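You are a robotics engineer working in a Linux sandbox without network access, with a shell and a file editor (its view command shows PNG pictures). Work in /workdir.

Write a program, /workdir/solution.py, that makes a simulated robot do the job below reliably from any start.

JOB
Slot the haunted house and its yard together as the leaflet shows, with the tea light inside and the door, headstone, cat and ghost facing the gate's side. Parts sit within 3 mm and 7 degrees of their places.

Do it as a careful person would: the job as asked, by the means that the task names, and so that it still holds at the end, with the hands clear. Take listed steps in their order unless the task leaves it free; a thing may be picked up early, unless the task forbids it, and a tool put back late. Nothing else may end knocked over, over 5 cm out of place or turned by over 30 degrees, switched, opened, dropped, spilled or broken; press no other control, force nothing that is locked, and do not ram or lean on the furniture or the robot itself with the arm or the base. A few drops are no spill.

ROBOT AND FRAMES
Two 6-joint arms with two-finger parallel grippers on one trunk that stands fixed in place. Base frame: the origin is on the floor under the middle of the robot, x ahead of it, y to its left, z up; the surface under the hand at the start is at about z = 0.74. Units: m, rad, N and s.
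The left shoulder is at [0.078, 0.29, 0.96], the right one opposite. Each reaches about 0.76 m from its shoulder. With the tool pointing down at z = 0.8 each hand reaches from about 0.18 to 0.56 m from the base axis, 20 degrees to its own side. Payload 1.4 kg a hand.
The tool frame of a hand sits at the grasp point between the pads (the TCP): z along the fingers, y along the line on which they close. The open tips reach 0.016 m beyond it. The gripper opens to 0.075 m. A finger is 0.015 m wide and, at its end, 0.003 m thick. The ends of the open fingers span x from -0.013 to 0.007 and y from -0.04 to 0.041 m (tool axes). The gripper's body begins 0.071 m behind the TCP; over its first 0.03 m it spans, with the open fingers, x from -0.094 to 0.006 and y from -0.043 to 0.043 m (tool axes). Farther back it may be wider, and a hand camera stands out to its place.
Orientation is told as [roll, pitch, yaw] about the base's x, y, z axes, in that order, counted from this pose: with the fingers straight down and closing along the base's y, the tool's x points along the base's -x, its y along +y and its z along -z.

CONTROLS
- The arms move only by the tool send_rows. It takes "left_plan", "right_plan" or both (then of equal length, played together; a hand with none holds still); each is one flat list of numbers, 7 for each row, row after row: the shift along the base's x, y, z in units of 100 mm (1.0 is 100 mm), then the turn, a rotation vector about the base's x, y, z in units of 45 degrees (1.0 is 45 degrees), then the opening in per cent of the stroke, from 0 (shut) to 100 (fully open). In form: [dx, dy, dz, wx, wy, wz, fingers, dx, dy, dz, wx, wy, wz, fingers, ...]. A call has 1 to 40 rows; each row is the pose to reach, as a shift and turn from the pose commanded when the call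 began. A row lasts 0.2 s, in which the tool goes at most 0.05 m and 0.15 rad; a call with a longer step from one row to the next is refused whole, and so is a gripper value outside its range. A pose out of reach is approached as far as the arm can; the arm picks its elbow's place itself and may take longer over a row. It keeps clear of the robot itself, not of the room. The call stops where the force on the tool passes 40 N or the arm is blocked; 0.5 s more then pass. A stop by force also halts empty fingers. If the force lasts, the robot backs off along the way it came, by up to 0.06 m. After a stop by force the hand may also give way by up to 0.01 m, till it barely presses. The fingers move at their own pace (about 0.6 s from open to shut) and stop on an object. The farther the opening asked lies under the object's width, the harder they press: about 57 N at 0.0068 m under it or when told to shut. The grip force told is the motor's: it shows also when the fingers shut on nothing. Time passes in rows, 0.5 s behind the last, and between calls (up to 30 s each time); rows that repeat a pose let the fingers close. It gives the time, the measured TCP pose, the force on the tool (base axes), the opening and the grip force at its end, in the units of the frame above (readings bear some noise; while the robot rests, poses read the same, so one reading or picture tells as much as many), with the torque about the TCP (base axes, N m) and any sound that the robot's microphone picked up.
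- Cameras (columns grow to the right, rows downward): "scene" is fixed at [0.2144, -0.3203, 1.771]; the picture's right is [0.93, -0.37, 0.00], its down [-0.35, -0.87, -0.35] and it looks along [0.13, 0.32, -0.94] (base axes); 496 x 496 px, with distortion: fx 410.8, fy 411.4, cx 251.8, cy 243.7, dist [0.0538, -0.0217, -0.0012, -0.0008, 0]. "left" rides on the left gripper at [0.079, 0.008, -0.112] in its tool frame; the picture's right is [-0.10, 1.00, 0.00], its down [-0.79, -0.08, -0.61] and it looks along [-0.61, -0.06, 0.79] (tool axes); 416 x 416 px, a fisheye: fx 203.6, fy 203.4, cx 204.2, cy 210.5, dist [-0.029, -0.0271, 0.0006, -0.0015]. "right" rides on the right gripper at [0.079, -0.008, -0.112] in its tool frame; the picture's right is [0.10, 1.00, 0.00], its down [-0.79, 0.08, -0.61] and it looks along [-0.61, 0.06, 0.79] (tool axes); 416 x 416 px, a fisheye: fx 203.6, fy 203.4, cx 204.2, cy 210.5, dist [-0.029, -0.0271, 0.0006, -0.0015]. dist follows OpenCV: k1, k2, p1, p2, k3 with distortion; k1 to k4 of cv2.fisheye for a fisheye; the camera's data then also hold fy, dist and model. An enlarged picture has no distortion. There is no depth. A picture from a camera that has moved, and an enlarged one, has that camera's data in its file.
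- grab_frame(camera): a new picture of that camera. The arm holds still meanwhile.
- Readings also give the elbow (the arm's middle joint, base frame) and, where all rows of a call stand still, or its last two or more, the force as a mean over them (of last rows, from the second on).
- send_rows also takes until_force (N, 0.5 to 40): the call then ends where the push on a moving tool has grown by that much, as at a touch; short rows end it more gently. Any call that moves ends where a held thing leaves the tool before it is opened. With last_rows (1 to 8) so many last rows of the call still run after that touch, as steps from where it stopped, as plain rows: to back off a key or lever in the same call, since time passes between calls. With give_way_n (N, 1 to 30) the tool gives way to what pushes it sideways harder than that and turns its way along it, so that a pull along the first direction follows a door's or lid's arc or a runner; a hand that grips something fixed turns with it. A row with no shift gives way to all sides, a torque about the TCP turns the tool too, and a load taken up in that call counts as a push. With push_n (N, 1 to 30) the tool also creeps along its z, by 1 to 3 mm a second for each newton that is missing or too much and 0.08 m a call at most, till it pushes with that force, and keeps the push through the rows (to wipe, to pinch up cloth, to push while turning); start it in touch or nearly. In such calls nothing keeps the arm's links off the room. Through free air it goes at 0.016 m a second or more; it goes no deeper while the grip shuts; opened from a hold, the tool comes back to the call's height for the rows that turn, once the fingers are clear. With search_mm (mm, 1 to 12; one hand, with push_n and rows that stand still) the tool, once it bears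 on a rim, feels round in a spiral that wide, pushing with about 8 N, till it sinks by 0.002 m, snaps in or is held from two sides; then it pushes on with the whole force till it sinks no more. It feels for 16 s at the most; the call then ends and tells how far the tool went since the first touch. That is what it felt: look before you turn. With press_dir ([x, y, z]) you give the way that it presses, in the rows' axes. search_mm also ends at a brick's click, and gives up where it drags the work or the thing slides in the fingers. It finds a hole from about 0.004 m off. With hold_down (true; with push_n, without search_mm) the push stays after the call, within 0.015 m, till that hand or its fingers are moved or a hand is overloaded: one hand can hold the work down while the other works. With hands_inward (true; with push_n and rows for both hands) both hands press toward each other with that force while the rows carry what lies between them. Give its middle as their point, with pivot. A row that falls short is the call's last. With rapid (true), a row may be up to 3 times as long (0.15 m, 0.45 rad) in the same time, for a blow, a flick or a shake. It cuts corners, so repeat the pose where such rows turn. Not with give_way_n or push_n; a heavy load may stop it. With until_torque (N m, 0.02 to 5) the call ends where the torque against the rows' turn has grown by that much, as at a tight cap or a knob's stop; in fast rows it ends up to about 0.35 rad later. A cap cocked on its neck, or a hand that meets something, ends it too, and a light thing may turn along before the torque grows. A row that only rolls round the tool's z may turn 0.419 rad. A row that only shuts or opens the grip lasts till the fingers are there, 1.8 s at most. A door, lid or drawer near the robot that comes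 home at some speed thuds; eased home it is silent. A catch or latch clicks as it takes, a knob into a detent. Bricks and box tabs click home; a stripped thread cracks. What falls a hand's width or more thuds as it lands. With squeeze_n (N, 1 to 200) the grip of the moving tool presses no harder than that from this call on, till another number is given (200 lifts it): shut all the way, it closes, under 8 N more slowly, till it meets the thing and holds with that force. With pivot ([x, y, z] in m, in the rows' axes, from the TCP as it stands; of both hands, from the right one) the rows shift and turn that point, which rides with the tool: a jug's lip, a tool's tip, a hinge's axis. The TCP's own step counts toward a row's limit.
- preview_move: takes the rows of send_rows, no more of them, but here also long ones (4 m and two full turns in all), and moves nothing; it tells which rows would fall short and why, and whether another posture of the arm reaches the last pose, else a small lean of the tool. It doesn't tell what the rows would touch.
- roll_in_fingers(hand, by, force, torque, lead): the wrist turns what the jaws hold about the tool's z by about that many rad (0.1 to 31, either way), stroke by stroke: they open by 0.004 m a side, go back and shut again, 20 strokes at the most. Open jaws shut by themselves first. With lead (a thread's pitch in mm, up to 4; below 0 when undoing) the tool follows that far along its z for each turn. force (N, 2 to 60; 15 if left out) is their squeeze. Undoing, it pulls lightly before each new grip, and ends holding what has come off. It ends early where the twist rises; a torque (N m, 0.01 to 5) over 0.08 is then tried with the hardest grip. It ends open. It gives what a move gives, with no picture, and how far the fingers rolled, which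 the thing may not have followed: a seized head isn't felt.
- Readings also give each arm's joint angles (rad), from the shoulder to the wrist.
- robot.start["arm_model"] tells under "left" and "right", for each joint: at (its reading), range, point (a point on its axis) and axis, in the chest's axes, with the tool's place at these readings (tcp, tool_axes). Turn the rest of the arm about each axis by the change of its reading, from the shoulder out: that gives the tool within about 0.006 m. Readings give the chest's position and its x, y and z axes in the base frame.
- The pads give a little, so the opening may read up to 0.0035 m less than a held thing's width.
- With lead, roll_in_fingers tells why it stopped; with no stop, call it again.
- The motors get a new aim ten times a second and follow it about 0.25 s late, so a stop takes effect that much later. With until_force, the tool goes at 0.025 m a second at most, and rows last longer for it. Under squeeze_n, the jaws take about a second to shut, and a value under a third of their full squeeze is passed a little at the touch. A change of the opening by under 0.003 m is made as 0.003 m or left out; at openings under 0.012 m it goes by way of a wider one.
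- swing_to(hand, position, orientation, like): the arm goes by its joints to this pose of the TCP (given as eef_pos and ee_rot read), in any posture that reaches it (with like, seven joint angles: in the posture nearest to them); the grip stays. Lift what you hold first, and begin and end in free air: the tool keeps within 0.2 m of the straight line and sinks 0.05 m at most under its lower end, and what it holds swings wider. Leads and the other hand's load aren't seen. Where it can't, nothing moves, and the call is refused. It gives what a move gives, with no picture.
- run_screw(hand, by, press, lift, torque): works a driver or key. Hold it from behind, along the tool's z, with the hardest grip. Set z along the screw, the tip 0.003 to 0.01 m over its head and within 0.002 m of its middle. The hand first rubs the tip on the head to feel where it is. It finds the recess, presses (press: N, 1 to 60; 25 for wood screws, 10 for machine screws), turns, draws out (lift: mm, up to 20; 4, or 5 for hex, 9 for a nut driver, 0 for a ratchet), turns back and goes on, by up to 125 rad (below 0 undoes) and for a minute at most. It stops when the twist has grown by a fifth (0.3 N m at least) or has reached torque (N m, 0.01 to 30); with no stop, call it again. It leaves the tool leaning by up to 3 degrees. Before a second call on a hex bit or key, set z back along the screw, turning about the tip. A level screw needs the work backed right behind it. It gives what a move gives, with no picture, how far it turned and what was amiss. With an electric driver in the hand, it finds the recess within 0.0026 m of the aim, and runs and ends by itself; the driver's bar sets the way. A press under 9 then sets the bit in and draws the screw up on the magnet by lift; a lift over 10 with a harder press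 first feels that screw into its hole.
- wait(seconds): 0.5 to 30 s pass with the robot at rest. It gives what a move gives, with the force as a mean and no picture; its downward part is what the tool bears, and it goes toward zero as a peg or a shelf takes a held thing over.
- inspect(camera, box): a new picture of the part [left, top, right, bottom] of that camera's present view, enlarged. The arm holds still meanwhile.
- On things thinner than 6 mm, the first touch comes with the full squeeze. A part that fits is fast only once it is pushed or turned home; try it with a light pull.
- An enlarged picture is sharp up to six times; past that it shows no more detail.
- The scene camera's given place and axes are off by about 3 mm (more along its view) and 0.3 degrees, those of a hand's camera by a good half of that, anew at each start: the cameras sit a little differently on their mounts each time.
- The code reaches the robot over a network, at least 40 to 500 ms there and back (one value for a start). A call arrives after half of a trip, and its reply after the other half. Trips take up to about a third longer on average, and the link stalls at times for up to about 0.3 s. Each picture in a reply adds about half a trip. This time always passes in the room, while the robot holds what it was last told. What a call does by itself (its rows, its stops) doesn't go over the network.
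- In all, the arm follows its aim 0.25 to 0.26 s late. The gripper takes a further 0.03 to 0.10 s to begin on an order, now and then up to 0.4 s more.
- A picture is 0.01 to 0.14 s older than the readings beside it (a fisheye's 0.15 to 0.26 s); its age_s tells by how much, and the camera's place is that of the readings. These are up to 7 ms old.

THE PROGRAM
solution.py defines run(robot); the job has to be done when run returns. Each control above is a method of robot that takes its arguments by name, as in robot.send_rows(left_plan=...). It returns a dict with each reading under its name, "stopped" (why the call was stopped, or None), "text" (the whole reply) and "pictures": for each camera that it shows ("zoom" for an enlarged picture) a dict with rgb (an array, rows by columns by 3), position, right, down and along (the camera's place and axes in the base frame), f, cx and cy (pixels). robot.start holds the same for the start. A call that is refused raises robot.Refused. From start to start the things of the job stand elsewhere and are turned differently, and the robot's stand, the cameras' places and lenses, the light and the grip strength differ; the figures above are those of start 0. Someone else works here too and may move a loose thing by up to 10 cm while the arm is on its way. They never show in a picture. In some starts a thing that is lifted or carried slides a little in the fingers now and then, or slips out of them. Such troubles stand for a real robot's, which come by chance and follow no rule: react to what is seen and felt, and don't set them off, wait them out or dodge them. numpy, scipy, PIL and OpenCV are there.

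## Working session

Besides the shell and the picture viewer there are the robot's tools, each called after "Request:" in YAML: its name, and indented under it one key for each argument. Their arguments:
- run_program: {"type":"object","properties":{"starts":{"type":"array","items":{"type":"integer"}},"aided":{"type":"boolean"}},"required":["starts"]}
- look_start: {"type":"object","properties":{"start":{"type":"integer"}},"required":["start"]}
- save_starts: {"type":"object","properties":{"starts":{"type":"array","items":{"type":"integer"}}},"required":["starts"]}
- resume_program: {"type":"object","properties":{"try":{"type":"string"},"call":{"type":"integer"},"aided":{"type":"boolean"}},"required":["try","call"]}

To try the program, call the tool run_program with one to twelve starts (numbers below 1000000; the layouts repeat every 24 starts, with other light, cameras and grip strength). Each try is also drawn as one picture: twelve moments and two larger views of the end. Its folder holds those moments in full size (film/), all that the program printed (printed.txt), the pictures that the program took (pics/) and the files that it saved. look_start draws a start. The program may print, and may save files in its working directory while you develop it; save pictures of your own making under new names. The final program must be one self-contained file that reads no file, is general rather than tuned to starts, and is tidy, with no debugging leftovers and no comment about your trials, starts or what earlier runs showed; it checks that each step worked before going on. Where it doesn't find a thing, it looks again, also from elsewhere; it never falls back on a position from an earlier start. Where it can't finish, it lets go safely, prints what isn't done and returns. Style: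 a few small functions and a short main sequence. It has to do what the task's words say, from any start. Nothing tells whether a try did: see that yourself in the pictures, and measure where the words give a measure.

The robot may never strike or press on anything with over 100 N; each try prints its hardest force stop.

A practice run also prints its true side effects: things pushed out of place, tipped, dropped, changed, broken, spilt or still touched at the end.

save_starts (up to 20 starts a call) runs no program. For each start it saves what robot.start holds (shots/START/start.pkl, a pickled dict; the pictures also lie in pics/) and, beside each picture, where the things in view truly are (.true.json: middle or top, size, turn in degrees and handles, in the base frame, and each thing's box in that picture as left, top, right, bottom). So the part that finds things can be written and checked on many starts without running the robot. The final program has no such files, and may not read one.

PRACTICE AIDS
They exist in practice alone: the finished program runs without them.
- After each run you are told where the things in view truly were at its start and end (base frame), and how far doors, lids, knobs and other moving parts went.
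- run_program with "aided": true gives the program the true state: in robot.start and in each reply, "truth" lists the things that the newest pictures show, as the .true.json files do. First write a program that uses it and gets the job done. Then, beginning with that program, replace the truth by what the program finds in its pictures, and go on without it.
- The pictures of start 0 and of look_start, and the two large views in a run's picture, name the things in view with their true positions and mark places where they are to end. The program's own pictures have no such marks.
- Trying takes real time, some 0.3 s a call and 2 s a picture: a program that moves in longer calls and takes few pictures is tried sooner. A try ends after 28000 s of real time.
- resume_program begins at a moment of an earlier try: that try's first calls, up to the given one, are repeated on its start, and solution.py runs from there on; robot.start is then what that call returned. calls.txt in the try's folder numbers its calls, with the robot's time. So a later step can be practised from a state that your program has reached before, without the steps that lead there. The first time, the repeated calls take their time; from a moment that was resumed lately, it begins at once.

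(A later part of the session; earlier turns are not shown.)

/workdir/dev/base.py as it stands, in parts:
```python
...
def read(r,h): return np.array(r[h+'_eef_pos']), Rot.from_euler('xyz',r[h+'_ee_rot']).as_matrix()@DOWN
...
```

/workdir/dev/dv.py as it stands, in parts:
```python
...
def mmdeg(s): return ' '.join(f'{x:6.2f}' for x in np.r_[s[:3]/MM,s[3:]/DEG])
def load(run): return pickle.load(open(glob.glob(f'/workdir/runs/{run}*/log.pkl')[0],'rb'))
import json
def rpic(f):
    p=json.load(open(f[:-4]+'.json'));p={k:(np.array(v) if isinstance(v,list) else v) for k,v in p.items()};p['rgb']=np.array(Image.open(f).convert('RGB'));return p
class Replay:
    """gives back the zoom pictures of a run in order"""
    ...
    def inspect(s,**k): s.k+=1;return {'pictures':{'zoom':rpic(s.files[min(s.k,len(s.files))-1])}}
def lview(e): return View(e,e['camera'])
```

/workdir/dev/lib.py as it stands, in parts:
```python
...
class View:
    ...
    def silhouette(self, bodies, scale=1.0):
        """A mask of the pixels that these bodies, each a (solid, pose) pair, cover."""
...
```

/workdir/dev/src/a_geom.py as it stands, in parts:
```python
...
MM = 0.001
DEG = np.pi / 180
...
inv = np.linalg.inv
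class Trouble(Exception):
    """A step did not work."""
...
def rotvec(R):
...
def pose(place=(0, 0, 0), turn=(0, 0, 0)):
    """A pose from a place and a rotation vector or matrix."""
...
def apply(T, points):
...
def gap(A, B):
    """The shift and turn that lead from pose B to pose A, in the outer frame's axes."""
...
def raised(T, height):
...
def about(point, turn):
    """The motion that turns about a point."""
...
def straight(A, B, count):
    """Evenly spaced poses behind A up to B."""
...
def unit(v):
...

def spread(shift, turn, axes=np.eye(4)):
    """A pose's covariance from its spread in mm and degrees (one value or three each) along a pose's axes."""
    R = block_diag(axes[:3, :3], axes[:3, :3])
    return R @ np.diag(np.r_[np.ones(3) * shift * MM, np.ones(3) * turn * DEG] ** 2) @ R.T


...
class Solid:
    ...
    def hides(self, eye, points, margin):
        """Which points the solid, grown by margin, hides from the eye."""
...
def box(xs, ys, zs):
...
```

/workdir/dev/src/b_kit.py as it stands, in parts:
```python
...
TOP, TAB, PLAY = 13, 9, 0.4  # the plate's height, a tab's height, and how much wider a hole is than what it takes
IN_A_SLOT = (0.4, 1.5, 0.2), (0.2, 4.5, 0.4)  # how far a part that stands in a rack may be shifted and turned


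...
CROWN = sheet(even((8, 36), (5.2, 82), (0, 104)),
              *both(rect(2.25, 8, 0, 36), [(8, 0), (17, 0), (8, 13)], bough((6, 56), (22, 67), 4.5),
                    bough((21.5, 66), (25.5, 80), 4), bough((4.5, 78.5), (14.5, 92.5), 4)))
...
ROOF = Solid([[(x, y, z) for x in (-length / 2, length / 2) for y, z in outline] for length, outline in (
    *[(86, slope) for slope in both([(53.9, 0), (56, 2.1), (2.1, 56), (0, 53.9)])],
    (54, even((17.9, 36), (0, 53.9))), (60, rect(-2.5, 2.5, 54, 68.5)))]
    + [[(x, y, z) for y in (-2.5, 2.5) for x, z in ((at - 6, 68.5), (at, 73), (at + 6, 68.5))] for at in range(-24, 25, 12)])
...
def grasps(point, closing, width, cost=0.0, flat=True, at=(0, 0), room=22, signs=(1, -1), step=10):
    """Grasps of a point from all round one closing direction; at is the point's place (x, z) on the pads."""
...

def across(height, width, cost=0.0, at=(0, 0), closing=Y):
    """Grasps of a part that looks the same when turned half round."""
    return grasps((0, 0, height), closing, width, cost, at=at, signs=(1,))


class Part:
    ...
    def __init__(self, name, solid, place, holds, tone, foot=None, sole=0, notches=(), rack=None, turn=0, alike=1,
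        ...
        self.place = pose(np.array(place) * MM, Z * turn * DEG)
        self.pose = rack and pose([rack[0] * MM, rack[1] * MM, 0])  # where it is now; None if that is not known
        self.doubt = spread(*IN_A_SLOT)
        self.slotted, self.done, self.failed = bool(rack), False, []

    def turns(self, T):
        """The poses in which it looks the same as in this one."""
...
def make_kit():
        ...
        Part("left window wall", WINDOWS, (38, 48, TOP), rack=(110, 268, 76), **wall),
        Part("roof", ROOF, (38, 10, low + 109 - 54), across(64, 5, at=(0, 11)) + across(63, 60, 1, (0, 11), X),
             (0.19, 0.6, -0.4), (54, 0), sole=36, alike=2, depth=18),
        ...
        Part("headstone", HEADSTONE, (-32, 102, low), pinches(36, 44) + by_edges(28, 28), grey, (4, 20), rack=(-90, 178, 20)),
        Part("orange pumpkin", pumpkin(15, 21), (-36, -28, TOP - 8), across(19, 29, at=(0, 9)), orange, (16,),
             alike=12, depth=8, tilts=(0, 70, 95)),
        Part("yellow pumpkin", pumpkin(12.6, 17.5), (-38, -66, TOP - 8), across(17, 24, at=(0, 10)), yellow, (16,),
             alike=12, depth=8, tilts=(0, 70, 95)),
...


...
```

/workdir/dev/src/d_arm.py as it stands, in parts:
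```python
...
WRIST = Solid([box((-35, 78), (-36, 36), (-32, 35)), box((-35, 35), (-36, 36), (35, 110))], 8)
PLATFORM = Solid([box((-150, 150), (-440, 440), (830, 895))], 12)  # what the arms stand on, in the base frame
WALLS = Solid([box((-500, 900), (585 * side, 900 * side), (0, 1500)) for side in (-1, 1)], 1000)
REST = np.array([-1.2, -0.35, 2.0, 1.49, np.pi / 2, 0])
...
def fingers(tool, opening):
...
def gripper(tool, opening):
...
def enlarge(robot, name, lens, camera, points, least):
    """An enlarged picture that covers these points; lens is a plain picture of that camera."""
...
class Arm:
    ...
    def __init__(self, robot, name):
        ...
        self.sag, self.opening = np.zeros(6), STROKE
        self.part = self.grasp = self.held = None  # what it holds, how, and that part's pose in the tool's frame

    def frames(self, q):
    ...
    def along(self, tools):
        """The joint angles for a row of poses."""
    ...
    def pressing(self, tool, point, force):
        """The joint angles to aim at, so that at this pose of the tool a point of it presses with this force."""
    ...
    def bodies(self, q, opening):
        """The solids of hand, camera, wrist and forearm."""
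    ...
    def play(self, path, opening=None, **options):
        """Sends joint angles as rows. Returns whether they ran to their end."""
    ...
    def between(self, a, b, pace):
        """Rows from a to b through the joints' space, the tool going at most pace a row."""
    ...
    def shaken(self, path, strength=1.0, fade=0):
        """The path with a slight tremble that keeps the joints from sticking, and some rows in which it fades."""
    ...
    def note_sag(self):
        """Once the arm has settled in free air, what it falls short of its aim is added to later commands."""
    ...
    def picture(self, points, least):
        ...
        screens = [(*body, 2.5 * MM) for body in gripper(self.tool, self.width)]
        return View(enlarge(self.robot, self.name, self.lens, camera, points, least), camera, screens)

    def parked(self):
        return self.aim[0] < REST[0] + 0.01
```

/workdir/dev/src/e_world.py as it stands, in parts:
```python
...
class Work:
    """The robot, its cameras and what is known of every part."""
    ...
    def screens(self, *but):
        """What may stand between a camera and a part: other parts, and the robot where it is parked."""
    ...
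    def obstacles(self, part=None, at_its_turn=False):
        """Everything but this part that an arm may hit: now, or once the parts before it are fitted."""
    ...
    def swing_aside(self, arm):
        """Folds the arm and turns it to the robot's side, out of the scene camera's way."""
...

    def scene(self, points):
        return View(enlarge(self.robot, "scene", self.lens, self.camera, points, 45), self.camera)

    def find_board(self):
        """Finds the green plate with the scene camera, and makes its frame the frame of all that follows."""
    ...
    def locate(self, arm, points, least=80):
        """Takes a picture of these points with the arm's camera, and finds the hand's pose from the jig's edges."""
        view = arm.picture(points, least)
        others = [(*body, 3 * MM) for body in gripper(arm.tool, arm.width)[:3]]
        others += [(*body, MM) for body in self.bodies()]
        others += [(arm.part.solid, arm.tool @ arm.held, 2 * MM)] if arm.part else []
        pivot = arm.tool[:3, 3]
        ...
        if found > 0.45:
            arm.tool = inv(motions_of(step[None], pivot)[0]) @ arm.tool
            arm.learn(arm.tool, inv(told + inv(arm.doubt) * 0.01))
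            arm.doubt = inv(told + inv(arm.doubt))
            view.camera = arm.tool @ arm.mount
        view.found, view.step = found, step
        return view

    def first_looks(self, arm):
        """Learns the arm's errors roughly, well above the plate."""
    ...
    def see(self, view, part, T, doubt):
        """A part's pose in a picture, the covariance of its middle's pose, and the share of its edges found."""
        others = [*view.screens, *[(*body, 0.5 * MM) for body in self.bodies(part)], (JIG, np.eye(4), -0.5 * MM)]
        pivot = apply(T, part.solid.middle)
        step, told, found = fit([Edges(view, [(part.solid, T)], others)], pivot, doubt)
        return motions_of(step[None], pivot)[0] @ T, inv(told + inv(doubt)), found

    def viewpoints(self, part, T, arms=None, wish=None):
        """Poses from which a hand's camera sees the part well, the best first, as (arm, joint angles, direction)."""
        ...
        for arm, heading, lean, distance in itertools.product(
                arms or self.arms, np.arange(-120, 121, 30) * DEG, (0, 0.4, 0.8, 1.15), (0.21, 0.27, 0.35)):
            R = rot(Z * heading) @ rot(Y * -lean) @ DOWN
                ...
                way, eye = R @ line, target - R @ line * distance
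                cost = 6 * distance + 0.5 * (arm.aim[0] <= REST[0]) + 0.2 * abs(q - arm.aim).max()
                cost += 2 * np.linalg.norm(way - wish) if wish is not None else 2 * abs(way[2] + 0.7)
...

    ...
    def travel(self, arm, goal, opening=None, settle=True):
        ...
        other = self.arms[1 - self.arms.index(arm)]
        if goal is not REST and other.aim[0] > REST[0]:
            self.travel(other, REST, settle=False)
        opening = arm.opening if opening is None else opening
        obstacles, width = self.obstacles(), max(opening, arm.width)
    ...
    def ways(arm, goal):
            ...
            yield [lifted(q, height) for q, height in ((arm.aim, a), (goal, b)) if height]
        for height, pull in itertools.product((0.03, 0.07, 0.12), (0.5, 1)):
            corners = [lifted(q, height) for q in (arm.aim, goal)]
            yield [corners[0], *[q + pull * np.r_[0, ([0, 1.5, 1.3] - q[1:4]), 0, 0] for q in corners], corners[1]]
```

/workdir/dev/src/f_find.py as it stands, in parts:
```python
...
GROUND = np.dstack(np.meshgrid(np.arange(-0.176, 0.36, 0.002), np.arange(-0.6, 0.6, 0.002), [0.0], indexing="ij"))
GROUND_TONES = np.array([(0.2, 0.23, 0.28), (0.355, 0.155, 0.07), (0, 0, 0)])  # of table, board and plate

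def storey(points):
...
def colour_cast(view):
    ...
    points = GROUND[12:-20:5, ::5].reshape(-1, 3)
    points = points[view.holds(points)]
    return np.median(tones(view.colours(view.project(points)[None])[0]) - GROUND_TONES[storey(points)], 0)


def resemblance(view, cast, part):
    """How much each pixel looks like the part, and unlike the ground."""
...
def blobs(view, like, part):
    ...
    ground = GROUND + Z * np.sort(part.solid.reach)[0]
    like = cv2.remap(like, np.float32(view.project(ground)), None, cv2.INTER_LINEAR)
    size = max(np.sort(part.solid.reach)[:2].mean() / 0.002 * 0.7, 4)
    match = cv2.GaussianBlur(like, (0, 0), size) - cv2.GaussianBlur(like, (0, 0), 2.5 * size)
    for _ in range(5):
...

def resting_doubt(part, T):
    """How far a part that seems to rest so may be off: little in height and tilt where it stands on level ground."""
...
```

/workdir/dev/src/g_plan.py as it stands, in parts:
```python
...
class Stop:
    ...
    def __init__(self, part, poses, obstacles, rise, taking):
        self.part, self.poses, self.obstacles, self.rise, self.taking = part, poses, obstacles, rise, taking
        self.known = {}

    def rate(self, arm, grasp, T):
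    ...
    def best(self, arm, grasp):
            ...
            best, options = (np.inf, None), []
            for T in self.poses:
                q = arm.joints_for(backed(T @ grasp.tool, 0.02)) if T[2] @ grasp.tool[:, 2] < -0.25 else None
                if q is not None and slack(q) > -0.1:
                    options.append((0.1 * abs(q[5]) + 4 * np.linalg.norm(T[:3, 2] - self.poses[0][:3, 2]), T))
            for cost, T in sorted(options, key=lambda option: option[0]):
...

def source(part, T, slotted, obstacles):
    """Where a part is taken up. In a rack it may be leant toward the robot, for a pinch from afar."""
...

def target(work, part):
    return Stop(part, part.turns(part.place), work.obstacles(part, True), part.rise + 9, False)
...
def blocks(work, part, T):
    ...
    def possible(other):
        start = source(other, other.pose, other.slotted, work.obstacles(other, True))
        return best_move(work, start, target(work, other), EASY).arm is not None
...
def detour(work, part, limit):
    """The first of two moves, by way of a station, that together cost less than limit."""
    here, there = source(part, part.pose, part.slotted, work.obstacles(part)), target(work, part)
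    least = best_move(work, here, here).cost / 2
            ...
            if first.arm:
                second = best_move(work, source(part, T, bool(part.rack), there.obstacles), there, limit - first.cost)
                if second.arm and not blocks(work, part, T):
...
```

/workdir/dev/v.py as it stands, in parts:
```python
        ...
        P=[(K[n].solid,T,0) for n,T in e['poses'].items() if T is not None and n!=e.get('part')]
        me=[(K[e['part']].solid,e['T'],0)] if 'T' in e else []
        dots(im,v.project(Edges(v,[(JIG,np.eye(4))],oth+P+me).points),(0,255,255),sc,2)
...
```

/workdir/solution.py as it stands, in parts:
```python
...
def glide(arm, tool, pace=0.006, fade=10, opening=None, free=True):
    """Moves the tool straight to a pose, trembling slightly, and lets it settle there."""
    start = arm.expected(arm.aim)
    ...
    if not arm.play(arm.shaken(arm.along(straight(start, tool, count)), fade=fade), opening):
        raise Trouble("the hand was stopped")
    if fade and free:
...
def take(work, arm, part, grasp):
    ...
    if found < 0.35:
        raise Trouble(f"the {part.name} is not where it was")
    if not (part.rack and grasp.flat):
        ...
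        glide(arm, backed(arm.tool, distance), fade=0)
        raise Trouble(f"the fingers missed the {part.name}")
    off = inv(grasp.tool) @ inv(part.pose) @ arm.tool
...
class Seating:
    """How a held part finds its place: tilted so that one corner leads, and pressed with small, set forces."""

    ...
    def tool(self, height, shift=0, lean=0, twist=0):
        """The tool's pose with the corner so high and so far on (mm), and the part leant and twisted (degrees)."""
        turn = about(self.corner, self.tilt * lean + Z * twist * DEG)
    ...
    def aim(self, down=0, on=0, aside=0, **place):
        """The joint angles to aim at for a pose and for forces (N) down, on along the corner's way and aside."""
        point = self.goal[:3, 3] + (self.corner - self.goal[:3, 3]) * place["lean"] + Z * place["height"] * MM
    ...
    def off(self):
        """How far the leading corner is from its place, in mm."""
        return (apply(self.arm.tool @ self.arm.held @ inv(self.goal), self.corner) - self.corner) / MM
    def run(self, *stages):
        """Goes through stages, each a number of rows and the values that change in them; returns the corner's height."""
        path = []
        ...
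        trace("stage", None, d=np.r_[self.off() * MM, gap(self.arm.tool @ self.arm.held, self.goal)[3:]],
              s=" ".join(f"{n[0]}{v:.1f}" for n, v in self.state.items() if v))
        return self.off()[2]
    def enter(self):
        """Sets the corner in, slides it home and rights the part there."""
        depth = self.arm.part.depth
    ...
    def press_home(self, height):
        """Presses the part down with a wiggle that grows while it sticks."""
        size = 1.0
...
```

```bash
cd /workdir/dev; python3 - <<'E'
def sub(f,a,b,cnt=1):
    s=open(f).read();assert a in s,(f,a);open(f,'w').write(s.replace(a,b,cnt))
sub('src/a_geom.py','''def spread(shift, turn, axes=np.eye(4)):
    """A pose's covariance from its spread in mm and degrees (one value or three each) along a pose's axes."""
    R = block_diag(axes[:3, :3], axes[:3, :3])
''','''def spread(shift, turn, axes=np.eye(4), at=None):
    """A pose's covariance from its spread in mm and degrees (one value or three each) along and about a pose's axes.

    It holds for that pose's origin, or else for the point at.
    """
    R = block_diag(axes[:3, :3], axes[:3, :3])
    if at is not None:
        R[:3, 3:] = np.cross(axes[:3, :3].T, at - axes[:3, 3]).T
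''')
sub('src/d_arm.py','box((-150, 150), (-440, 440), (830, 895))','box((-150, 162), (-440, 440), (825, 895))')
sub('src/d_arm.py','''        self.part = self.grasp = self.held = None  # what it holds, how, and that part's pose in the tool's frame
''','''        self.part = self.grasp = None  # what it holds, and how
        self.gripped = self.held = None  # that part's pose in the tool's frame: as it was gripped, and as last seen
''')
sub('src/d_arm.py','''        return View(enlarge(self.robot, self.name, self.lens, camera, points, least), camera, screens)
''','''        return View(enlarge(self.robot, self.name, self.lens, camera, points, least), camera, screens)

    def has_hold(self):
        return self.width > MM and -4.5 * MM < self.width - self.grasp.width < 4 * MM
''')
sub('src/b_kit.py','''IN_A_SLOT = (0.4, 1.5, 0.2), (0.2, 4.5, 0.4)  # how far a part that stands in a rack may be shifted and turned
''','')
sub('src/b_kit.py','''        self.pose = rack and pose([rack[0] * MM, rack[1] * MM, 0])  # where it is now; None if that is not known
        self.doubt = spread(*IN_A_SLOT)
        self.slotted, self.done, self.failed = bool(rack), False, []
''','''        self.slot = rack and pose([rack[0] * MM, rack[1] * MM, 0])  # the rack or slot that it stands in, if any
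        self.pose = self.slot  # where it is now; None if that is not known
        self.examined, self.done, self.failed = bool(rack), False, []

    def middle(self, T):
        return apply(T, self.solid.middle)

    def outline(self, T):
        return apply(T, self.solid.corners)

    def at_home(self, T):
        return np.linalg.norm((self.middle(T) - self.middle(self.place))[:2]) < 8 * MM and T[2, 2] > 0.97
''')
sub('src/b_kit.py','''def across(height, width, cost=0.0, at=(0, 0), closing=Y):
    """Grasps of a part that looks the same when turned half round."""
    return grasps((0, 0, height), closing, width, cost, at=at, signs=(1,))
''','''def across(height, width, cost=0.0, at=(0, 0), closing=Y, flat=True):
    """Grasps of a part that looks the same when turned half round."""
    return grasps((0, 0, height), closing, width, cost, flat, at, signs=(1,))
''')
sub('src/b_kit.py','across(19, 29, at=(0, 9))','across(19, 29, at=(0, 9), flat=False)')
sub('src/b_kit.py','across(17, 24, at=(0, 10))','across(17, 24, at=(0, 10), flat=False)')
sub('src/b_kit.py','across(63, 60, 1, (0, 11), X)','across(63, 60, 1.5, (0, 11), X, False)')
# ---- world
sub('src/e_world.py','''        others = [(*body, 3 * MM) for body in gripper(arm.tool, arm.width)[:3]]
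        others += [(*body, MM) for body in self.bodies()]
''','''        others = [*view.screens, *[(*body, MM) for body in self.bodies()]]
''')
sub('src/e_world.py','''            arm.tool = inv(motions_of(step[None], pivot)[0]) @ arm.tool
''','''            motion = inv(motions_of(step[None], pivot)[0])
            arm.tool = motion @ arm.tool
''')
sub('src/e_world.py','''            view.camera = arm.tool @ arm.mount
''','''            view.camera, view.screens = motion @ view.camera, [(solid, motion @ T, m) for solid, T, m in view.screens]
''')
sub('src/e_world.py','''        pivot = apply(T, part.solid.middle)
        step''','''        pivot = part.middle(T)
        step''')
sub('src/e_world.py','''        return motions_of(step[None], pivot)[0] @ T, inv(told + inv(doubt)), found
''','''        return motions_of(step[None], pivot)[0] @ T, found
''')
sub('src/e_world.py',"A part's pose in a picture, the covariance of its middle's pose, and the share of its edges found.","A part's pose in a picture, given a guess and its middle's covariance, and the share of its edges found.")
sub('src/e_world.py',"0.5 * (arm.aim[0] <= REST[0])","0.5 * arm.parked()")
sub('src/e_world.py','''        if goal is not REST and other.aim[0] > REST[0]:
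            self.travel(other, REST, settle=False)
''','''        if goal is not REST and not other.parked():
            self.travel(other, REST, settle=False)
        if arm.parked():
            arm.play(arm.between(arm.aim, REST, 0.04))
''')
sub('src/e_world.py','''        for height, pull in itertools.product((0.03, 0.07, 0.12), (0.5, 1)):
            corners = [lifted(q, height) for q in (arm.aim, goal)]
            yield [corners[0], *[q + pull * np.r_[0, ([0, 1.5, 1.3] - q[1:4]), 0, 0] for q in corners], corners[1]]
''','''        for height, pull in itertools.product((0.03, 0.07, 0.12), (0.5, 1)):
            corners = [lifted(q, height) for q in (arm.aim, goal)]
            yield [corners[0], *[q + pull * (REST - q) * [0, 1, 1, 1, 1, 1] for q in corners], corners[1]]
''')
sub('src/e_world.py','''    def scene(self, points):''','''    def stand_aside(self):
        for arm in self.arms:
            if not arm.parked():
                self.travel(arm, REST, settle=False)
        for arm in self.arms:
            self.swing_aside(arm)

    def scene(self, points):''')
# ---- find
s=open('src/f_find.py').read()
s=s[:s.index('def resting_doubt')]+'''def resting_doubt(part, T, size=1.0):
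    """How far a part that seems to rest so may be off: little in height and tilt where it stands on level ground."""
    corners = part.outline(T)
    feet = corners[corners[:, 2] < corners[:, 2].min() + 2 * MM]
    level = np.ptp(storey(feet[:, None] + np.array(box((-5, 5), (-5, 5), (0,))) * MM)) == 0
    if T[2, 2] < 0.9 or not (level or part.solid is not ROOF):
        return spread((4, 4, 4), (7, 7, 10)) * size ** 2
    return spread((4 * size, 4 * size, 0.6 if level else 4 * size), (0.4, 0.4, 8 * size if part.alike < 12 else 0.3))


def identify(work, view, cast, part, place):
    """The part's best pose near a place in this picture, as (score, pose)."""
    like, covered = resemblance(view, cast, part), hidden(work, view, part)
    options = sorted(guesses(view, np.where(covered > 0, np.minimum(like, 0.3), like), part, place), key=lambda o: -o[0])
    nudges = motions_of(np.array(list(itertools.product(*[(-2 * MM, 0, 2 * MM)] * 2, *[(0,)] * 4))), place)

    def edge_score(T):
        edges = Edges(view, [(part.solid, T)])
        return edges.scores(nudges, 6).max() / (len(edges.points) + 10) if len(edges.points) > 5 else -1

    options = sorted([T for score, T in options[:40] if score > 0.6 * options[0][0]], key=edge_score, reverse=True)
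    options = options[:4] + [T for T in options[4:] if T[2, 2] > 0.9][:1] + [part.pose] * (part.pose is not None)
    best = (0, None)
    for T in options:
        T, found = work.see(view, part, T, resting_doubt(part, T))
        mask = view.silhouette([(part.solid, T)])
        shown = (like * mask * (1 - covered)).sum() / (mask.sum() + 1)
        best = max(best, (found * min(1, shown / 0.4) * (1 if T[2, 2] > 0.9 else 0.93), T), key=lambda b: b[0])
    return best


def spot(work, part, overview, look):
    """Seeks the part in an overview and in closer pictures, which look(points) takes. Returns whether it was found."""
    cast, best = colour_cast(overview), (0, None)
    covered = cv2.dilate(hidden(work, overview, part), np.ones((3, 3)))
    expected = [] if part.pose is None else [part.middle(part.pose)]
    for place in [*expected, *blobs(overview, resemblance(overview, cast, part) * (1 - covered), part)]:
        view = look(place + np.array(box(*[(-1, 1)] * 2, (0,))) * (part.solid.radius + 0.02))
        result = identify(work, view, cast, part, place)
        trace("spot", view, part=part.name, T=result[1], score=result[0], at=place / MM)
        best = max(best, result, key=lambda b: b[0])
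        if best[0] > 0.66:
            break
    if best[0] > 0.52:
        part.pose, part.slot = best[1], None
    return best[0] > 0.52


def spot_from(work, arm, q, part, place):
    """Seeks the part about a place with a hand's camera, from these joint angles."""
    work.travel(arm, q)
    overview = work.locate(arm, place[None], 125)
    trace("wide", overview)
    part.examined = spot(work, part, overview, lambda points: arm.picture(points, 36))
    return part.examined


def examine(work, part):
    """Looks from near at a part that was seen from afar, and from another side if need be."""
    tried = []
    for arm, q, way in work.viewpoints(part, part.pose):
        if len(tried) < 2 and all(way @ other < 0.85 for other in tried):
            tried.append(way)
            if spot_from(work, arm, q, part, part.middle(part.pose)):
                return
    part.pose = None
    raise Trouble(f"the {part.name} is not where it seemed to be")


def find(work, parts):
    """Finds loose parts with the scene camera, and those that it doesn't show with the hands' cameras."""
    work.stand_aside()
    overview = work.scene(np.array(box((-0.17, 0.3), (-0.5, 0.36), (0,))))
    trace("overview", overview)
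    parts = [part for part in sorted(parts, key=lambda part: -part.solid.radius) if not spot(work, part, overview, work.scene)]
    for place in np.array([(-80, -240, 0), (-90, 0, 0), (130, -260, 0), (40, -400, 0), (200, -40, 0), (-40, 220, 0), (180, 200, 0)]) * MM:
        for part in [part for part in parts if part.pose is None]:
            for arm, q, _ in itertools.islice(work.viewpoints(part, pose(place), np.array([0.4, 0, -0.9]), (0.3, 0.35)), 1):
                spot_from(work, arm, q, part, place)
'''
s=s.replace('''    points = points[view.holds(points)]
''','''    points = points[view.holds(points)]
    for solid, T, margin in view.screens:
        points = points[~solid.hides(apply(inv(T), view.camera[:3, 3]), apply(inv(T), points), margin)]
''').replace('''def resemblance(''','''def hidden(work, view, part):
    """The pixels that are taken by other parts or by the robot."""
    return view.silhouette([body[:2] for body in view.screens] + work.bodies(part) if view.screens else work.screens(part))


def resemblance(''').replace('''    like = cv2.remap(like, np.float32(view.project(ground)), None, cv2.INTER_LINEAR)
''','''    like = cv2.remap(like, np.float32(view.project(ground)), None, cv2.INTER_LINEAR)
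    nearness = np.clip((0.33 - ground[..., 0]) / 0.12, 0.15, 1)  # the leaflet stands behind, and has every colour
''').replace("match = cv2.GaussianBlur(like, (0, 0), size) - cv2.GaussianBlur(like, (0, 0), 2.5 * size)","match = (cv2.GaussianBlur(like, (0, 0), size) - cv2.GaussianBlur(like, (0, 0), 2.5 * size)) * nearness")
open('src/f_find.py','w').write(s)
sub('src/e_world.py','def viewpoints(self, part, T, arms=None, wish=None):','def viewpoints(self, part, T, wish=None, distances=(0.21, 0.27, 0.35)):')
sub('src/e_world.py','arms or self.arms, np.arange(-120, 121, 30) * DEG, (0, 0.4, 0.8, 1.15), (0.21, 0.27, 0.35)):','self.arms, np.arange(-120, 121, 30) * DEG, (0, 0.4, 0.8, 1.15), distances):')
# ---- plan
s=open('src/g_plan.py').read()
a=s.index('def source(');b=s.index('def target(')
s=s[:a]+'''def source(part, obstacles, T=None):
    """Where a part is taken up, now or from a station T."""
    T = part.pose if T is None else T
    stop = Stop(part, part.turns(T), obstacles, part.rise + 8 if part.at_home(T) else 22, True)
    if part.rack and T[2, 2] > 0.97 and T[2, 3] < 2 * MM:
        stop.leaning = part.turns(about(T[:3, 3] + Z * 4 * MM, Y * (-6 * DEG - np.arcsin(T[0, 2]))) @ T)
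    return stop


'''+s[b:]
s=s.replace('source(other, other.pose, other.slotted, work.obstacles(other, True))','source(other, work.obstacles(other, True))')
s=s.replace('source(part, part.pose, part.slotted, ','source(part, ').replace('source(part, T, bool(part.rack), there.obstacles)','source(part, there.obstacles, T)')
s=s.replace('''        self.known = {}
''','''        self.leaning, self.known = [], {}  # a pinch can lean a part that stands in a rack toward the robot
''').replace('''            for T in self.poses:
''','''            for cost, T in [(0, T) for T in self.poses] + [(0.6, T) for T in self.leaning if grasp.flat]:
''').replace("options.append((0.1 * abs(q[5]) + 4 * np.linalg.norm(T[:3, 2] - self.poses[0][:3, 2]), T))","options.append((cost + 0.1 * abs(q[5]), T))")
open('src/g_plan.py','w').write(s)
E
cat > src/h_build.py <<'E'


# ---------------------------------------------------------------- taking and fitting

def glide(arm, tool, pace=0.006, fade=10, free=True):
    """Moves the tool straight to a pose, trembling slightly, and lets it settle there."""
    start = arm.expected(arm.aim)
    step = gap(tool, start)
    count = int(np.ceil(max(np.linalg.norm(step[:3]) / pace, np.linalg.norm(step[3:]) / (4 * pace), 1)))
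    if not arm.play(arm.shaken(arm.along(straight(start, tool, count)), fade=fade)):
        raise Trouble("the hand was stopped")
    if fade and free:
        arm.note_sag()


def look_again(work, arm, part):
    """Makes sure with the hand's camera that the part is still there, and notes its exact pose."""
    view = work.locate(arm, part.outline(part.pose))
    if part.slot is None:
        seen, found = work.see(view, part, part.pose, resting_doubt(part, part.pose, 0.5))
    else:
        seen, found = work.see(view, part, part.slot, spread((0.4, 1.5, 0.3), (0.2, 4.5, 0.6), part.slot, part.middle(part.slot)))
    trace("pre", view, part=part.name, T=seen, found=found, d=gap(seen, part.pose))
    if found < 0.42:
        part.examined = False
        raise Trouble(f"the {part.name} is not where it was")
    part.pose = seen


def close_in(work, arm, part, move):
    """Brings the open hand round the part. Returns the pose that the part is to have between the fingers."""
    grasp, start = move.grasp, move.start
    distance = approach_length(part.solid, grasp)
    for _ in range(3):
        before = backed(start @ grasp.tool, distance)
        work.travel(arm, arm.along([before])[0], grasp.opening)
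        look_again(work, arm, part)
        start = source(part, work.obstacles(part)).best(arm, grasp)[1]
        if start is None:
            raise Trouble(f"the {part.name} can't be taken so")
        if (abs(gap(backed(start @ grasp.tool, distance), before)) < [0.014] * 3 + [0.17] * 3).all():
            break
    else:
        raise Trouble(f"the {part.name} doesn't keep its place")
    part.pose = min(part.turns(part.pose), key=lambda T: abs(T - start).max())
    if grasp.width > 6 * MM:
        glide(arm, backed(start @ grasp.tool, min(distance, 0.022)))
        look_again(work, arm, part)
        start = part.pose = min(part.turns(part.pose), key=lambda T: abs(T - start).max())
    else:
        centred = pose((part.pose @ grasp.tool)[:3, 3], (start @ grasp.tool)[:3, :3])
        glide(arm, backed(centred, distance - 0.005), fade=0)
        glide(arm, backed(centred, 0.004), 0.007, fade=0)
    glide(arm, start @ grasp.tool, free=False)
    return start


def take(work, part, move):
    """Grips the part and lifts it."""
    arm, grasp = move.arm, move.grasp
    start = close_in(work, arm, part, move)
    miss = gap(arm.tool, start @ grasp.tool)
    arm.grasp = grasp
    arm.play([arm.aim] * 5, 0.0)
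    trace("grip", None, width=arm.width, d=miss)
    if not arm.has_hold():
        part.examined = False
        let_go(arm, part, grasp.opening)
        raise Trouble(f"the fingers missed the {part.name}")
    off = inv(start @ grasp.tool) @ arm.tool
    arm.held = arm.gripped = inv(grasp.tool @ pose(off[:3, 3] * [1, 0, 1], rotvec(off[:3, :3]) * Y))
    arm.part, part.slot = part, None
    glide(arm, raised(arm.tool, source(part, []).rise * MM), 0.005, fade=0)


def check_hold(work, arm):
    """Finds the hand's pose and the held part's pose in it; the part may have slid."""
    part = arm.part
    if not arm.has_hold():
        raise Trouble(f"the {part.name} has slipped")
    view = work.locate(arm, part.outline(arm.tool @ arm.held))
    guess = arm.tool @ arm.gripped
    tilts = np.array([0.4, 1.2, 0.4] if arm.grasp.flat else [2, 3, 2])
    seen, found = work.see(view, part, guess, spread((1.2, 0.5, 1), tilts, arm.tool, part.middle(guess)))
    if found < 0.8:
        slid, found_slid = work.see(view, part, guess, spread((5, 0.5, 5), tilts + Y * 9, arm.tool, part.middle(guess)))
        trace("slid?", None, found=found_slid, d=gap(inv(arm.tool) @ slid, arm.gripped))
        if found_slid > found + 0.12:
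            seen, found, arm.gripped = slid, found_slid, inv(arm.tool) @ slid
    trace("hold", view, part=part.name, T=seen, found=found, d=gap(inv(arm.tool) @ seen, arm.gripped), width=arm.width)
    if found > 0.35:
        arm.held = inv(arm.tool) @ seen


class Seating:
    """How a held part finds its place: tilted so that one corner leads, and pressed with small, set forces."""

    def __init__(self, arm, goal):
        part, self.arm, self.goal = arm.part, arm, goal
        home = part.at_home(goal)
        self.foot, self.depth, self.rise = (part.foot, part.depth, part.rise) if home else ((4, 0), 8.5, 8.5)
        eye = apply(inv(arm.held), arm.mount[:3, 3])
        signs = np.r_[np.where(eye[:2] < 0, -1, 1), 0]
        if self.foot is None:
            way, corner = -Y * signs[1], Y * signs[1] * max(part.notches)
            tilt = np.cross(way, Z) * (5 if len(part.notches) == 1 else 2.5)
        elif len(self.foot) == 1:
            way = unit(eye * [1, 1, 0])
            corner, tilt = way * self.foot[0] / 2, np.cross(Z, way) * 6
        else:
            signs = signs * (np.r_[self.foot, 0] > 0)
            way, corner = unit(signs), signs * np.r_[self.foot, 0] / 2
            tilt = np.cross(Z, signs * np.clip(200 / np.r_[np.add(self.foot, 1), 1], 4, (5, 7, 7)))
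        self.corner = apply(goal, (corner + Z * part.sole) * MM)
        self.way, self.tilt = goal[:3, :3] @ way, goal[:3, :3] @ tilt * DEG
        lead = 3 if part.solid is CROWN and home else 1.8
        self.hover = dict(height=self.rise + 3.5, shift=-lead, lean=0 if self.foot is None else 1)
        self.state = {}

    def tool(self, height, shift=0, lean=0, twist=0):
        """The tool's pose with the corner so high and so far on (mm), and the part leant and twisted (degrees)."""
        turn = about(self.corner, self.tilt * lean + Z * twist * DEG)
        return pose((Z * height + self.way * shift) * MM) @ turn @ self.goal @ inv(self.arm.held)

    def aim(self, down=0, on=0, aside=0, **place):
        """The joint angles to aim at for a pose and for forces (N) down, on along the corner's way and aside."""
        share = np.array([place["lean"], place["lean"], 1])
        point = self.goal[:3, 3] + (self.corner - self.goal[:3, 3]) * share + Z * place["height"] * MM
        return self.arm.pressing(self.tool(**place), point, self.way * on + np.cross(Z, self.way) * aside - Z * down)

    def off(self):
        """How far the leading corner is from its place, in mm."""
        return (apply(self.arm.tool @ self.arm.held @ inv(self.goal), self.corner) - self.corner) / MM

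    def run(self, *stages):
        """Goes through stages, each a number of rows and the values that change in them; returns the corner's height."""
        path = []
        for count, changes in stages:
            before, self.state = self.state, {**self.state, **changes}
            for share in (np.arange(count) + 1) / count:
                path.append(self.aim(**{name: before.get(name, 0) * (1 - share) + value * share
                                        for name, value in self.state.items()}))
        if not self.arm.play(self.arm.shaken(path)):
            raise Trouble("the hand was stopped")
        trace("stage", None, d=np.r_[self.off() * MM, gap(self.arm.tool @ self.arm.held, self.goal)[3:]],
              s=" ".join(f"{n[0]}{v:.1f}" for n, v in self.state.items() if v))
        return self.off()[2]

    def enter(self):
        """Sets the corner in, slides it home and rights the part there."""
        self.state = self.hover
        if self.foot is None:
            self.run((10, dict(height=self.depth + 4)), (3, dict(height=self.depth + 2, lean=1)))
        height = self.run((2, dict(height=self.depth)), (3, dict(down=2.5)), (6, dict(on=2, shift=0)))
        height = self.run((3, dict(height=height, on=3, twist=1.5)), (3, dict(twist=-1.5)), (2, dict(twist=0)))
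        return self.run((6, dict(height=height, lean=0, down=3.5)), (2, dict(twist=1.5)), (3, dict(twist=-1.5, on=1.5)),
                        (2, dict(twist=0, on=0)))

    def press_home(self, height):
        """Presses the part down with a wiggle that grows while it sticks."""
        size = 1.0
        for _ in range(10):
            if height < 0.5 or size > (1.2 if height < 2.5 else 2.2):
                break
            before = height
            height = self.run((3, dict(height=max(height - 2, 0), down=2 + 2 * size, on=size, twist=size, lean=0.1 * size)),
                              (3, dict(on=0, aside=size, twist=-size, lean=0)),
                              (3, dict(on=-size, aside=0, twist=size, lean=-0.1 * size)),
                              (3, dict(on=0, aside=-size, twist=-size, lean=0)), (2, dict(aside=0, twist=0)))
            size += 0.5 * (height > before - 2)
        return height


def seat(work, arm, goal):
    """Fits the held part into its place, or into a rack or slot. Returns whether it went in."""
    way = Seating(arm, goal)
    work.travel(arm, arm.along([raised(way.tool(**way.hover), 5 * MM)])[0])
    check_hold(work, arm)
    for _ in range(3):
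        glide(arm, way.tool(**way.hover), 0.004)
        check_hold(work, arm)
        trace("hover", None, d=gap(arm.tool, way.tool(**way.hover)), way=way.way)
        height = way.press_home(way.enter())
        way.run((4, dict(height=height, down=0.5)))
        check_hold(work, arm)
        trace("end", None, d=gap(arm.tool @ arm.held, goal))
        if gap(arm.tool @ arm.held, goal)[2] < 4.5 * MM:
            return True
        way.run((2 + int(max(way.rise - height, 0)) // 4, dict(height=way.rise + 6, down=0)))
    return False


def set_down(work, arm, goal):
    """Lowers the held part onto level ground."""
    work.travel(arm, arm.along([raised(goal @ inv(arm.held), 15 * MM)])[0])
    check_hold(work, arm)
    tool = goal @ inv(arm.held)
    glide(arm, tool, 0.003, fade=0)
    arm.play(arm.shaken([arm.pressing(tool, arm.part.middle(goal), -1.5 * Z)] * 4))
    return True


def let_go(arm, part, opening):
    """Opens the fingers and draws them back."""
    arm.play([arm.aim] * 3, opening)
    arm.part = None
    glide(arm, backed(arm.tool, approach_length(part.solid, arm.grasp)), 0.008, fade=4, free=False)


def check_place(work, arm, part, goal):
    """Whether the part that was let go sits in its place."""
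    view = work.locate(arm, part.outline(goal))
    seen, found = work.see(view, part, goal, spread((0.4, 0.4, 2.5), (0.8, 1.5, 0.8), goal, part.middle(goal)))
    trace("after", view, part=part.name, T=seen, found=found, d=gap(seen, goal))
    part.done = found > 0.4 and part.middle(seen)[2] - part.middle(goal)[2] < 2.5 * MM
    part.pose, part.examined = goal if part.done else seen, found > 0.55


def put(work, arm, goal):
    """Puts the held part in its place or on a station, and lets go. Returns whether it got there."""
    part = arm.part
    home = part.at_home(goal)
    if not (seat if home or part.rack else set_down)(work, arm, goal):
        return False
    part.pose, part.slot = (goal, None) if home else (arm.tool @ arm.held, goal if part.rack else None)
    let_go(arm, part, release_opening(arm.grasp) + 2 * MM * (arm.grasp.width < 0.06))
    if home:
        check_place(work, arm, part, goal)
    return True
E
cat > src/i_main.py <<'E'


# ---------------------------------------------------------------- the job

def carry(work, part, move):
    """Makes a move. A part that won't go where it should is put back."""
    arm, back = move.arm, move.start if part.slot is None else part.slot
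    trace("MOVE", None, part=part.name, arm=arm.name, cost=move.cost, z=move.grasp.tool[:3, 2], at=move.grasp.tool[:3, 3] / MM,
          w=move.grasp.width / MM, to=move.goal[:3, 3] / MM)
    try:
        take(work, part, move)
    except Trouble as trouble:
        if arm.part is None:
            part.failed += [move] * part.examined
            raise
        print(f"{part.name}: {trouble}")
    back = min(part.turns(back), key=lambda T: abs(T - move.start).max())
    for goal in (move.goal, move.goal, back, back):
        try:
            if not arm.has_hold() or put(work, arm, goal):
                break
        except Trouble as trouble:
            print(f"{part.name}: {trouble}")
            if arm.part is None:
                return
    if goal is back:
        part.failed.append(move)
    if arm.part:
        part.pose, part.examined = None, False
        arm.play([arm.aim] * 3, move.grasp.opening)
        arm.part = None
        raise Trouble("it is no longer held")


def advance(work, part, early):
    """Does the next thing that brings a part nearer to its place. Returns False if there is none to do now."""
    if part.pose is None:
        find(work, [part])
        return part.pose is not None
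    move = plan(work, part)
    if early and move.arm and part.at_home(move.goal):
        part.ready = part.pose
        return False
    if not part.examined:
        examine(work, part)
    elif move.arm:
        carry(work, part, move)
    else:
        moves = [(other, detour(work, other, np.inf)) for other in in_the_way(work, part)]
        moves = [(other, move) for other, move in moves if move.arm]
        for other, move in moves[:1]:
            carry(work, other, move) if other.examined else examine(work, other)
        return bool(moves)
    return True


def bring(work, part, early=False):
    """Brings a part to its place or, if it is early, only to where it can be fetched at its turn."""
    for _ in range(12):
        try:
            if part.done or (early and part.ready is part.pose) or not advance(work, part, early):
                return
        except Trouble as trouble:
            print(f"{part.name}: {trouble}")


def prepare(work):
    """Clears the view, finds the board and the loose parts, and gets to know the arms."""
    for arm in work.arms:
        work.swing_aside(arm)
    work.find_board()
    loose = [part for part in work.parts if part.pose is None]
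    spot_from_afar(work, loose)
    for arm in work.arms:
        work.first_looks(arm)
    search_with_hands(work, loose)


def run(robot):
    work = Work(robot)
    try:
        prepare(work)
        for k, part in enumerate(work.parts):
            for later in work.parts[k + 1:]:
                bring(work, later, early=True)
            bring(work, part)
            if not part.done:
                break
        work.stand_aside()
    except (Trouble, robot.Refused) as trouble:
        print(f"Stopped: {trouble}")
    missing = [part.name for part in work.parts if not part.done]
    print("Not in place: " + ", ".join(missing) if missing else "All parts are in place.")
E
python3 - <<'E'
def sub(f,a,b,cnt=1):
    s=open(f).read();assert a in s,(f,a);open(f,'w').write(s.replace(a,b,cnt))
s=open('src/f_find.py').read()
s=s[:s.index('def find(work')]+'''def spot_from_afar(work, parts):
    """Seeks parts with the scene camera, the largest first."""
    work.stand_aside()
    overview = work.scene(np.array(box((-0.17, 0.3), (-0.5, 0.36), (0,))))
    trace("overview", overview)
    for part in sorted(parts, key=lambda part: -part.solid.radius):
        spot(work, part, overview, work.scene)


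def search_with_hands(work, parts):
    """Seeks the parts that are still missing with the hands' cameras, from above one place after another."""
    for place in np.array(LOOKOUTS) * MM:
        for part in [part for part in parts if part.pose is None]:
            for arm, q, _ in itertools.islice(work.viewpoints(part, pose(place), np.array([0.4, 0, -0.9]), (0.3, 0.35)), 1):
                spot_from(work, arm, q, part, place)
'''
s=s.replace('GROUND_TONES =','LOOKOUTS = [(-80, -240, 0), (-90, 0, 0), (130, -260, 0), (40, -400, 0), (200, -40, 0), (-40, 220, 0), (180, 200, 0)]\nGROUND_TONES =',1)
open('src/f_find.py','w').write(s)
sub('src/i_main.py','''        find(work, [part])
''','''        spot_from_afar(work, [part])
        search_with_hands(work, [part])
''')
sub('src/b_kit.py',"        self.examined, self.done, self.failed = bool(rack), False, []\n","        self.examined, self.done, self.failed = bool(rack), False, []\n        self.ready = np.eye(4)  # a pose from which it can be brought to its place at its turn\n")
E
cat > rec.py <<'E'

import pickle,sys,time,builtins
np.set_printoptions(precision=3,suppress=True,linewidth=170)
LOG=[];TR=open('trace.txt','w');CALLS=[0]
def mmdeg(s): return ' '.join(f'{x:5.1f}' for x in np.r_[s[:3]/MM,s[3:]/DEG])
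def keepv(tag,v,**k):
    LOG.append(dict(tag=tag,jpg=cv2.imencode('.jpg',np.uint8(v.raw['rgb']),[1,97,cv2.IMWRITE_JPEG_SAMPLING_FACTOR,cv2.IMWRITE_JPEG_SAMPLING_FACTOR_444])[1],f=v.focal,cx=v.centre[0],cy=v.centre[1],camera=v.camera.copy(),**k))
    with open('log.pkl','ab') as f: pickle.dump(LOG[-1],f)
    LOG[-1]=None
_vi=View.__init__
def _init(self,picture,*a): _vi(self,picture,*a); self.raw=picture
View.__init__=_init
_wi=Work.__init__
def _winit(self,robot):
    global W
    W=self
    class Counted:
        start=robot.start;Refused=robot.Refused
        def __getattr__(s,n):
            def call(**k):
                CALLS[0]+=1;return getattr(robot,n)(**k)
            return call
    _wi(self,Counted())
Work.__init__=_winit
import signal,os,traceback
def _late(*a):
    traceback.print_stack(limit=6);print('WATCHDOG');os._exit(3)
def watchdog(s): signal.signal(signal.SIGALRM,_late);signal.alarm(s)
watchdog(2400)
T0=time.time()
def print(*a,**k):
    builtins.print(*a,**k,flush=True);builtins.print('!!',*a,file=TR,flush=True)
def trace(tag,v,**k):
    o=f'{time.time()-T0:4.0f} c{CALLS[0]} {tag:5}'
    if 'd' in k: o+=' '+mmdeg(k['d'])
    if v is not None: o+=f' #{len(LOG)}'+(f' cam {v.found:.2f} {np.linalg.norm(v.step[:3])/MM:.1f}' if hasattr(v,'found') else '')
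    for n,x in k.items():
        if n not in('d','T') and not(n=='part' and tag in('pre','hold','after')): o+=f' {n}='+(f'{x:.2g}' if isinstance(x,float) else ','.join(f'{y:g}' for y in np.round(x,1 if abs(x).max()<2 else 0)) if isinstance(x,np.ndarray) else str(x))
    builtins.print(o,file=TR,flush=True)
    if v is not None:
        a=min(W.arms,key=lambda a:np.linalg.norm((a.tool@a.mount-v.camera)[:3,3]))
        keepv(tag,v,**{**k,**dict(tool=a.tool.copy(),width=a.width,stand=a.stand,poses={p.name:p.pose for p in W.parts if p is not a.part})})
    if tag=='MOVE':
        pickle.dump(dict(call=CALLS[0],camera=W.camera,parts=[{n:getattr(p,n) for n in('pose','slot','examined','done')} for p in W.parts],arms=[{n:x for n,x in a.__dict__.items() if n not in('robot','part','grasp')} for a in W.arms]),open(f'state{CALLS[0]}.pkl','wb'))
_run=run
def run(robot):
    try: _run(robot)
    except Exception: print(traceback.format_exc()[-900:])
    print(f'real {time.time()-T0:.0f}s cpu {time.process_time():.0f}s')
E
cat > full.py <<'E'
E
python3 - <<'E'
s=open('/workdir/dev/dv.py').read()
s=s.replace("def load(run): return pickle.load(open(glob.glob(f'/workdir/runs/{run}*/log.pkl')[0],'rb'))","""def load(run):
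    f=open((glob.glob(f'/workdir/runs/{run.replace("_","_start")}/log.pkl')+glob.glob(f'/workdir/runs/{run}*/log.pkl'))[0],'rb');L=[]
    try:
        while True: L.append(pickle.load(f))
    except EOFError: return L[0] if isinstance(L[0],list) else L""").replace("def lview(e): return View(e,e['camera'])","""def lview(e):
    near='tool' in e and np.linalg.norm((e['tool']-e['camera'])[:3,3])<.2
    return View({**e,'rgb':cv2.imdecode(e['jpg'],1)} if 'jpg' in e else e,e['camera'],[(*b,2.5*MM) for b in gripper(e['tool'],e['width'])] if near else [])""")
open('/workdir/dev/dv.py','w').write(s)
s=open('/workdir/dev/v.py').read().replace("if 'T' in e else []","if e.get('T') is not None else []");open('/workdir/dev/v.py','w').write(s)
E
./x.sh full.py; python3 -m pyflakes /workdir/solution.py 2>&1 | head
```

```text
python3.13: No module named pyflakes
```

Request:
run_program:
  starts: [0,8]

```text
start 0: the program ran to its end; ended at 1019 s after 369 calls; force stops 0; side effects: hh spire broken; picture: runs/019_start0/film.png
truly, at the start (base frame, m): door wall middle [0.518, 0.203, 0.802], turned -90.0 degrees; stone gable wall middle [0.518, 0.065, 0.802], turned -90.0 degrees; window wall middle [0.45, 0.203, 0.777], turned -90.0 degrees; window wall middle [0.392, 0.203, 0.777], turned -90.0 degrees; gabled roof middle [0.501, -0.323, 0.784], turned 77.0 degrees; square tower middle [0.532, -0.208, 0.804], turned -108.0 degrees; tower spire middle [0.37, -0.27, 0.779], turned -90.0 degrees; battery tea light middle [0.37, -0.35, 0.767], turned -90.0 degrees; tree trunk middle [0.502, -0.045, 0.798], turned -90.0 degrees; tree top middle [0.5, -0.13, 0.8], turned -90.0 degrees; picket fence middle [0.33, 0.203, 0.768], turned -90.0 degrees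; picket fence middle [0.282, 0.203, 0.768], turned -90.0 degrees; yard gate middle [0.235, 0.203, 0.775], turned -90.0 degrees; round headstone middle [0.25, 0.113, 0.77], turned -90.0 degrees; grave cross middle [0.31, 0.113, 0.773], turned -90.0 degrees; little ghost middle [0.43, 0.113, 0.773], turned -90.0 degrees
truly, at the end (base frame, m): door wall middle [0.348, -0.054, 0.807], turned -90.0 degrees; stone gable wall middle [0.409, -0.054, 0.807], turned -90.0 degrees; window wall middle [0.379, -0.016, 0.79], turned 0.0 degrees; window wall middle [0.379, -0.092, 0.79], turned 0.0 degrees; gabled roof middle [0.371, -0.054, 0.844], turned 90.0 degrees; square tower middle [0.385, -0.149, 0.808], turned -90.0 degrees; tower spire middle [0.423, -0.276, 0.779], turned -102.0 degrees; battery tea light middle [0.378, -0.055, 0.771], turned -30.0 degrees; tree trunk middle [0.507, -0.045, 0.798], turned -90.0 degrees; tree top middle [0.5, -0.13, 0.8], turned -90.0 degrees; picket fence middle [0.33, 0.203, 0.768], turned -90.0 degrees; picket fence middle [0.282, 0.203, 0.768], turned -90.0 degrees; yard gate middle [0.235, 0.203, 0.775], turned -90.0 degrees; round headstone middle [0.25, 0.113, 0.77], turned -90.0 degrees; grave cross middle [0.31, 0.113, 0.773], turned -90.0 degrees; little ghost middle [0.43, 0.113, 0.773], turned -90.0 degrees
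tower: there is no free way
tower: there is no free way
tower: there is no free way
tower: there is no free way
spire: the fingers missed the spire
spire: the spire is not where it seemed to be
Not in place: spire, trunk, tree top, ghost, cat, cross, headstone, orange pumpkin, yellow pumpkin, gate, right fence, left fence
real 510s cpu 53s

start 8: the program ran to its end; ended at 276 s after 125 calls; force stops 0; side effects: none; picture: runs/019_start8/film.png
truly, at the start (base frame, m): door wall middle [0.568, 0.253, 0.802], turned -90.0 degrees; stone gable wall middle [0.568, 0.115, 0.802], turned -90.0 degrees; window wall middle [0.5, 0.253, 0.777], turned -90.0 degrees; window wall middle [0.442, 0.253, 0.777], turned -90.0 degrees; gabled roof middle [0.53, -0.27, 0.784], turned -90.0 degrees; square tower middle [0.611, -0.238, 0.796], turned -89.0 degrees; tower spire middle [0.451, -0.184, 0.779], turned 180.0 degrees; battery tea light middle [0.42, -0.3, 0.767], turned -90.0 degrees; tree trunk middle [0.552, 0.005, 0.798], turned -90.0 degrees; tree top middle [0.55, -0.08, 0.8], turned -90.0 degrees; picket fence middle [0.38, 0.253, 0.768], turned -90.0 degrees; picket fence middle [0.332, 0.253, 0.768], turned -90.0 degrees; yard gate middle [0.285, 0.253, 0.775], turned -90.0 degrees; round headstone middle [0.3, 0.163, 0.77], turned -90.0 degrees; grave cross middle [0.36, 0.163, 0.773], turned -90.0 degrees; little ghost middle [0.48, 0.163, 0.773], turned -90.0 degrees
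truly, at the end (base frame, m): door wall middle [0.568, 0.253, 0.802], turned -90.0 degrees; stone gable wall middle [0.568, 0.115, 0.802], turned -90.0 degrees; window wall middle [0.5, 0.253, 0.777], turned -90.0 degrees; window wall middle [0.442, 0.253, 0.777], turned -90.0 degrees; gabled roof middle [0.53, -0.27, 0.784], turned -90.0 degrees; square tower middle [0.611, -0.238, 0.796], turned -89.0 degrees; tower spire middle [0.407, -0.223, 0.779], turned 174.0 degrees; battery tea light middle [0.42, -0.3, 0.767], turned -90.0 degrees; tree trunk middle [0.553, 0.005, 0.798], turned -90.0 degrees; tree top middle [0.55, -0.08, 0.8], turned -90.0 degrees; picket fence middle [0.38, 0.253, 0.768], turned -90.0 degrees; picket fence middle [0.332, 0.253, 0.768], turned -90.0 degrees; yard gate middle [0.285, 0.253, 0.775], turned -90.0 degrees; round headstone middle [0.3, 0.163, 0.77], turned -90.0 degrees; grave cross middle [0.36, 0.163, 0.773], turned -90.0 degrees; little ghost middle [0.48, 0.163, 0.773], turned -90.0 degrees
orange pumpkin: the orange pumpkin is not where it was
orange pumpkin: there is no free way
orange pumpkin: there is no free way
orange pumpkin: there is no free way
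orange pumpkin: there is no free way
orange pumpkin: there is no free way
orange pumpkin: there is no free way
orange pumpkin: there is no free way
orange pumpkin: there is no free way
orange pumpkin: there is no free way
orange pumpkin: there is no free way
tea light: there is no free way
tea light: there is no free way
tea light: there is no free way
tea light: there is no free way
tea light: there is no free way
tea light: there is no free way
tea light: there is no free way
tea light: there is no free way
tea light: there is no free way
tea light: there is no free way
tea light: there is no free way
tea light: there is no free way
Stopped: there is no free way
Not in place: tea light, stone gable, door wall, right window wall, left window wall, roof, tower, spire, trunk, tree top, ghost, cat, cross, headstone, orange pumpkin, yellow pumpkin, gate, right fence, left fence
real 266s cpu 182s
```

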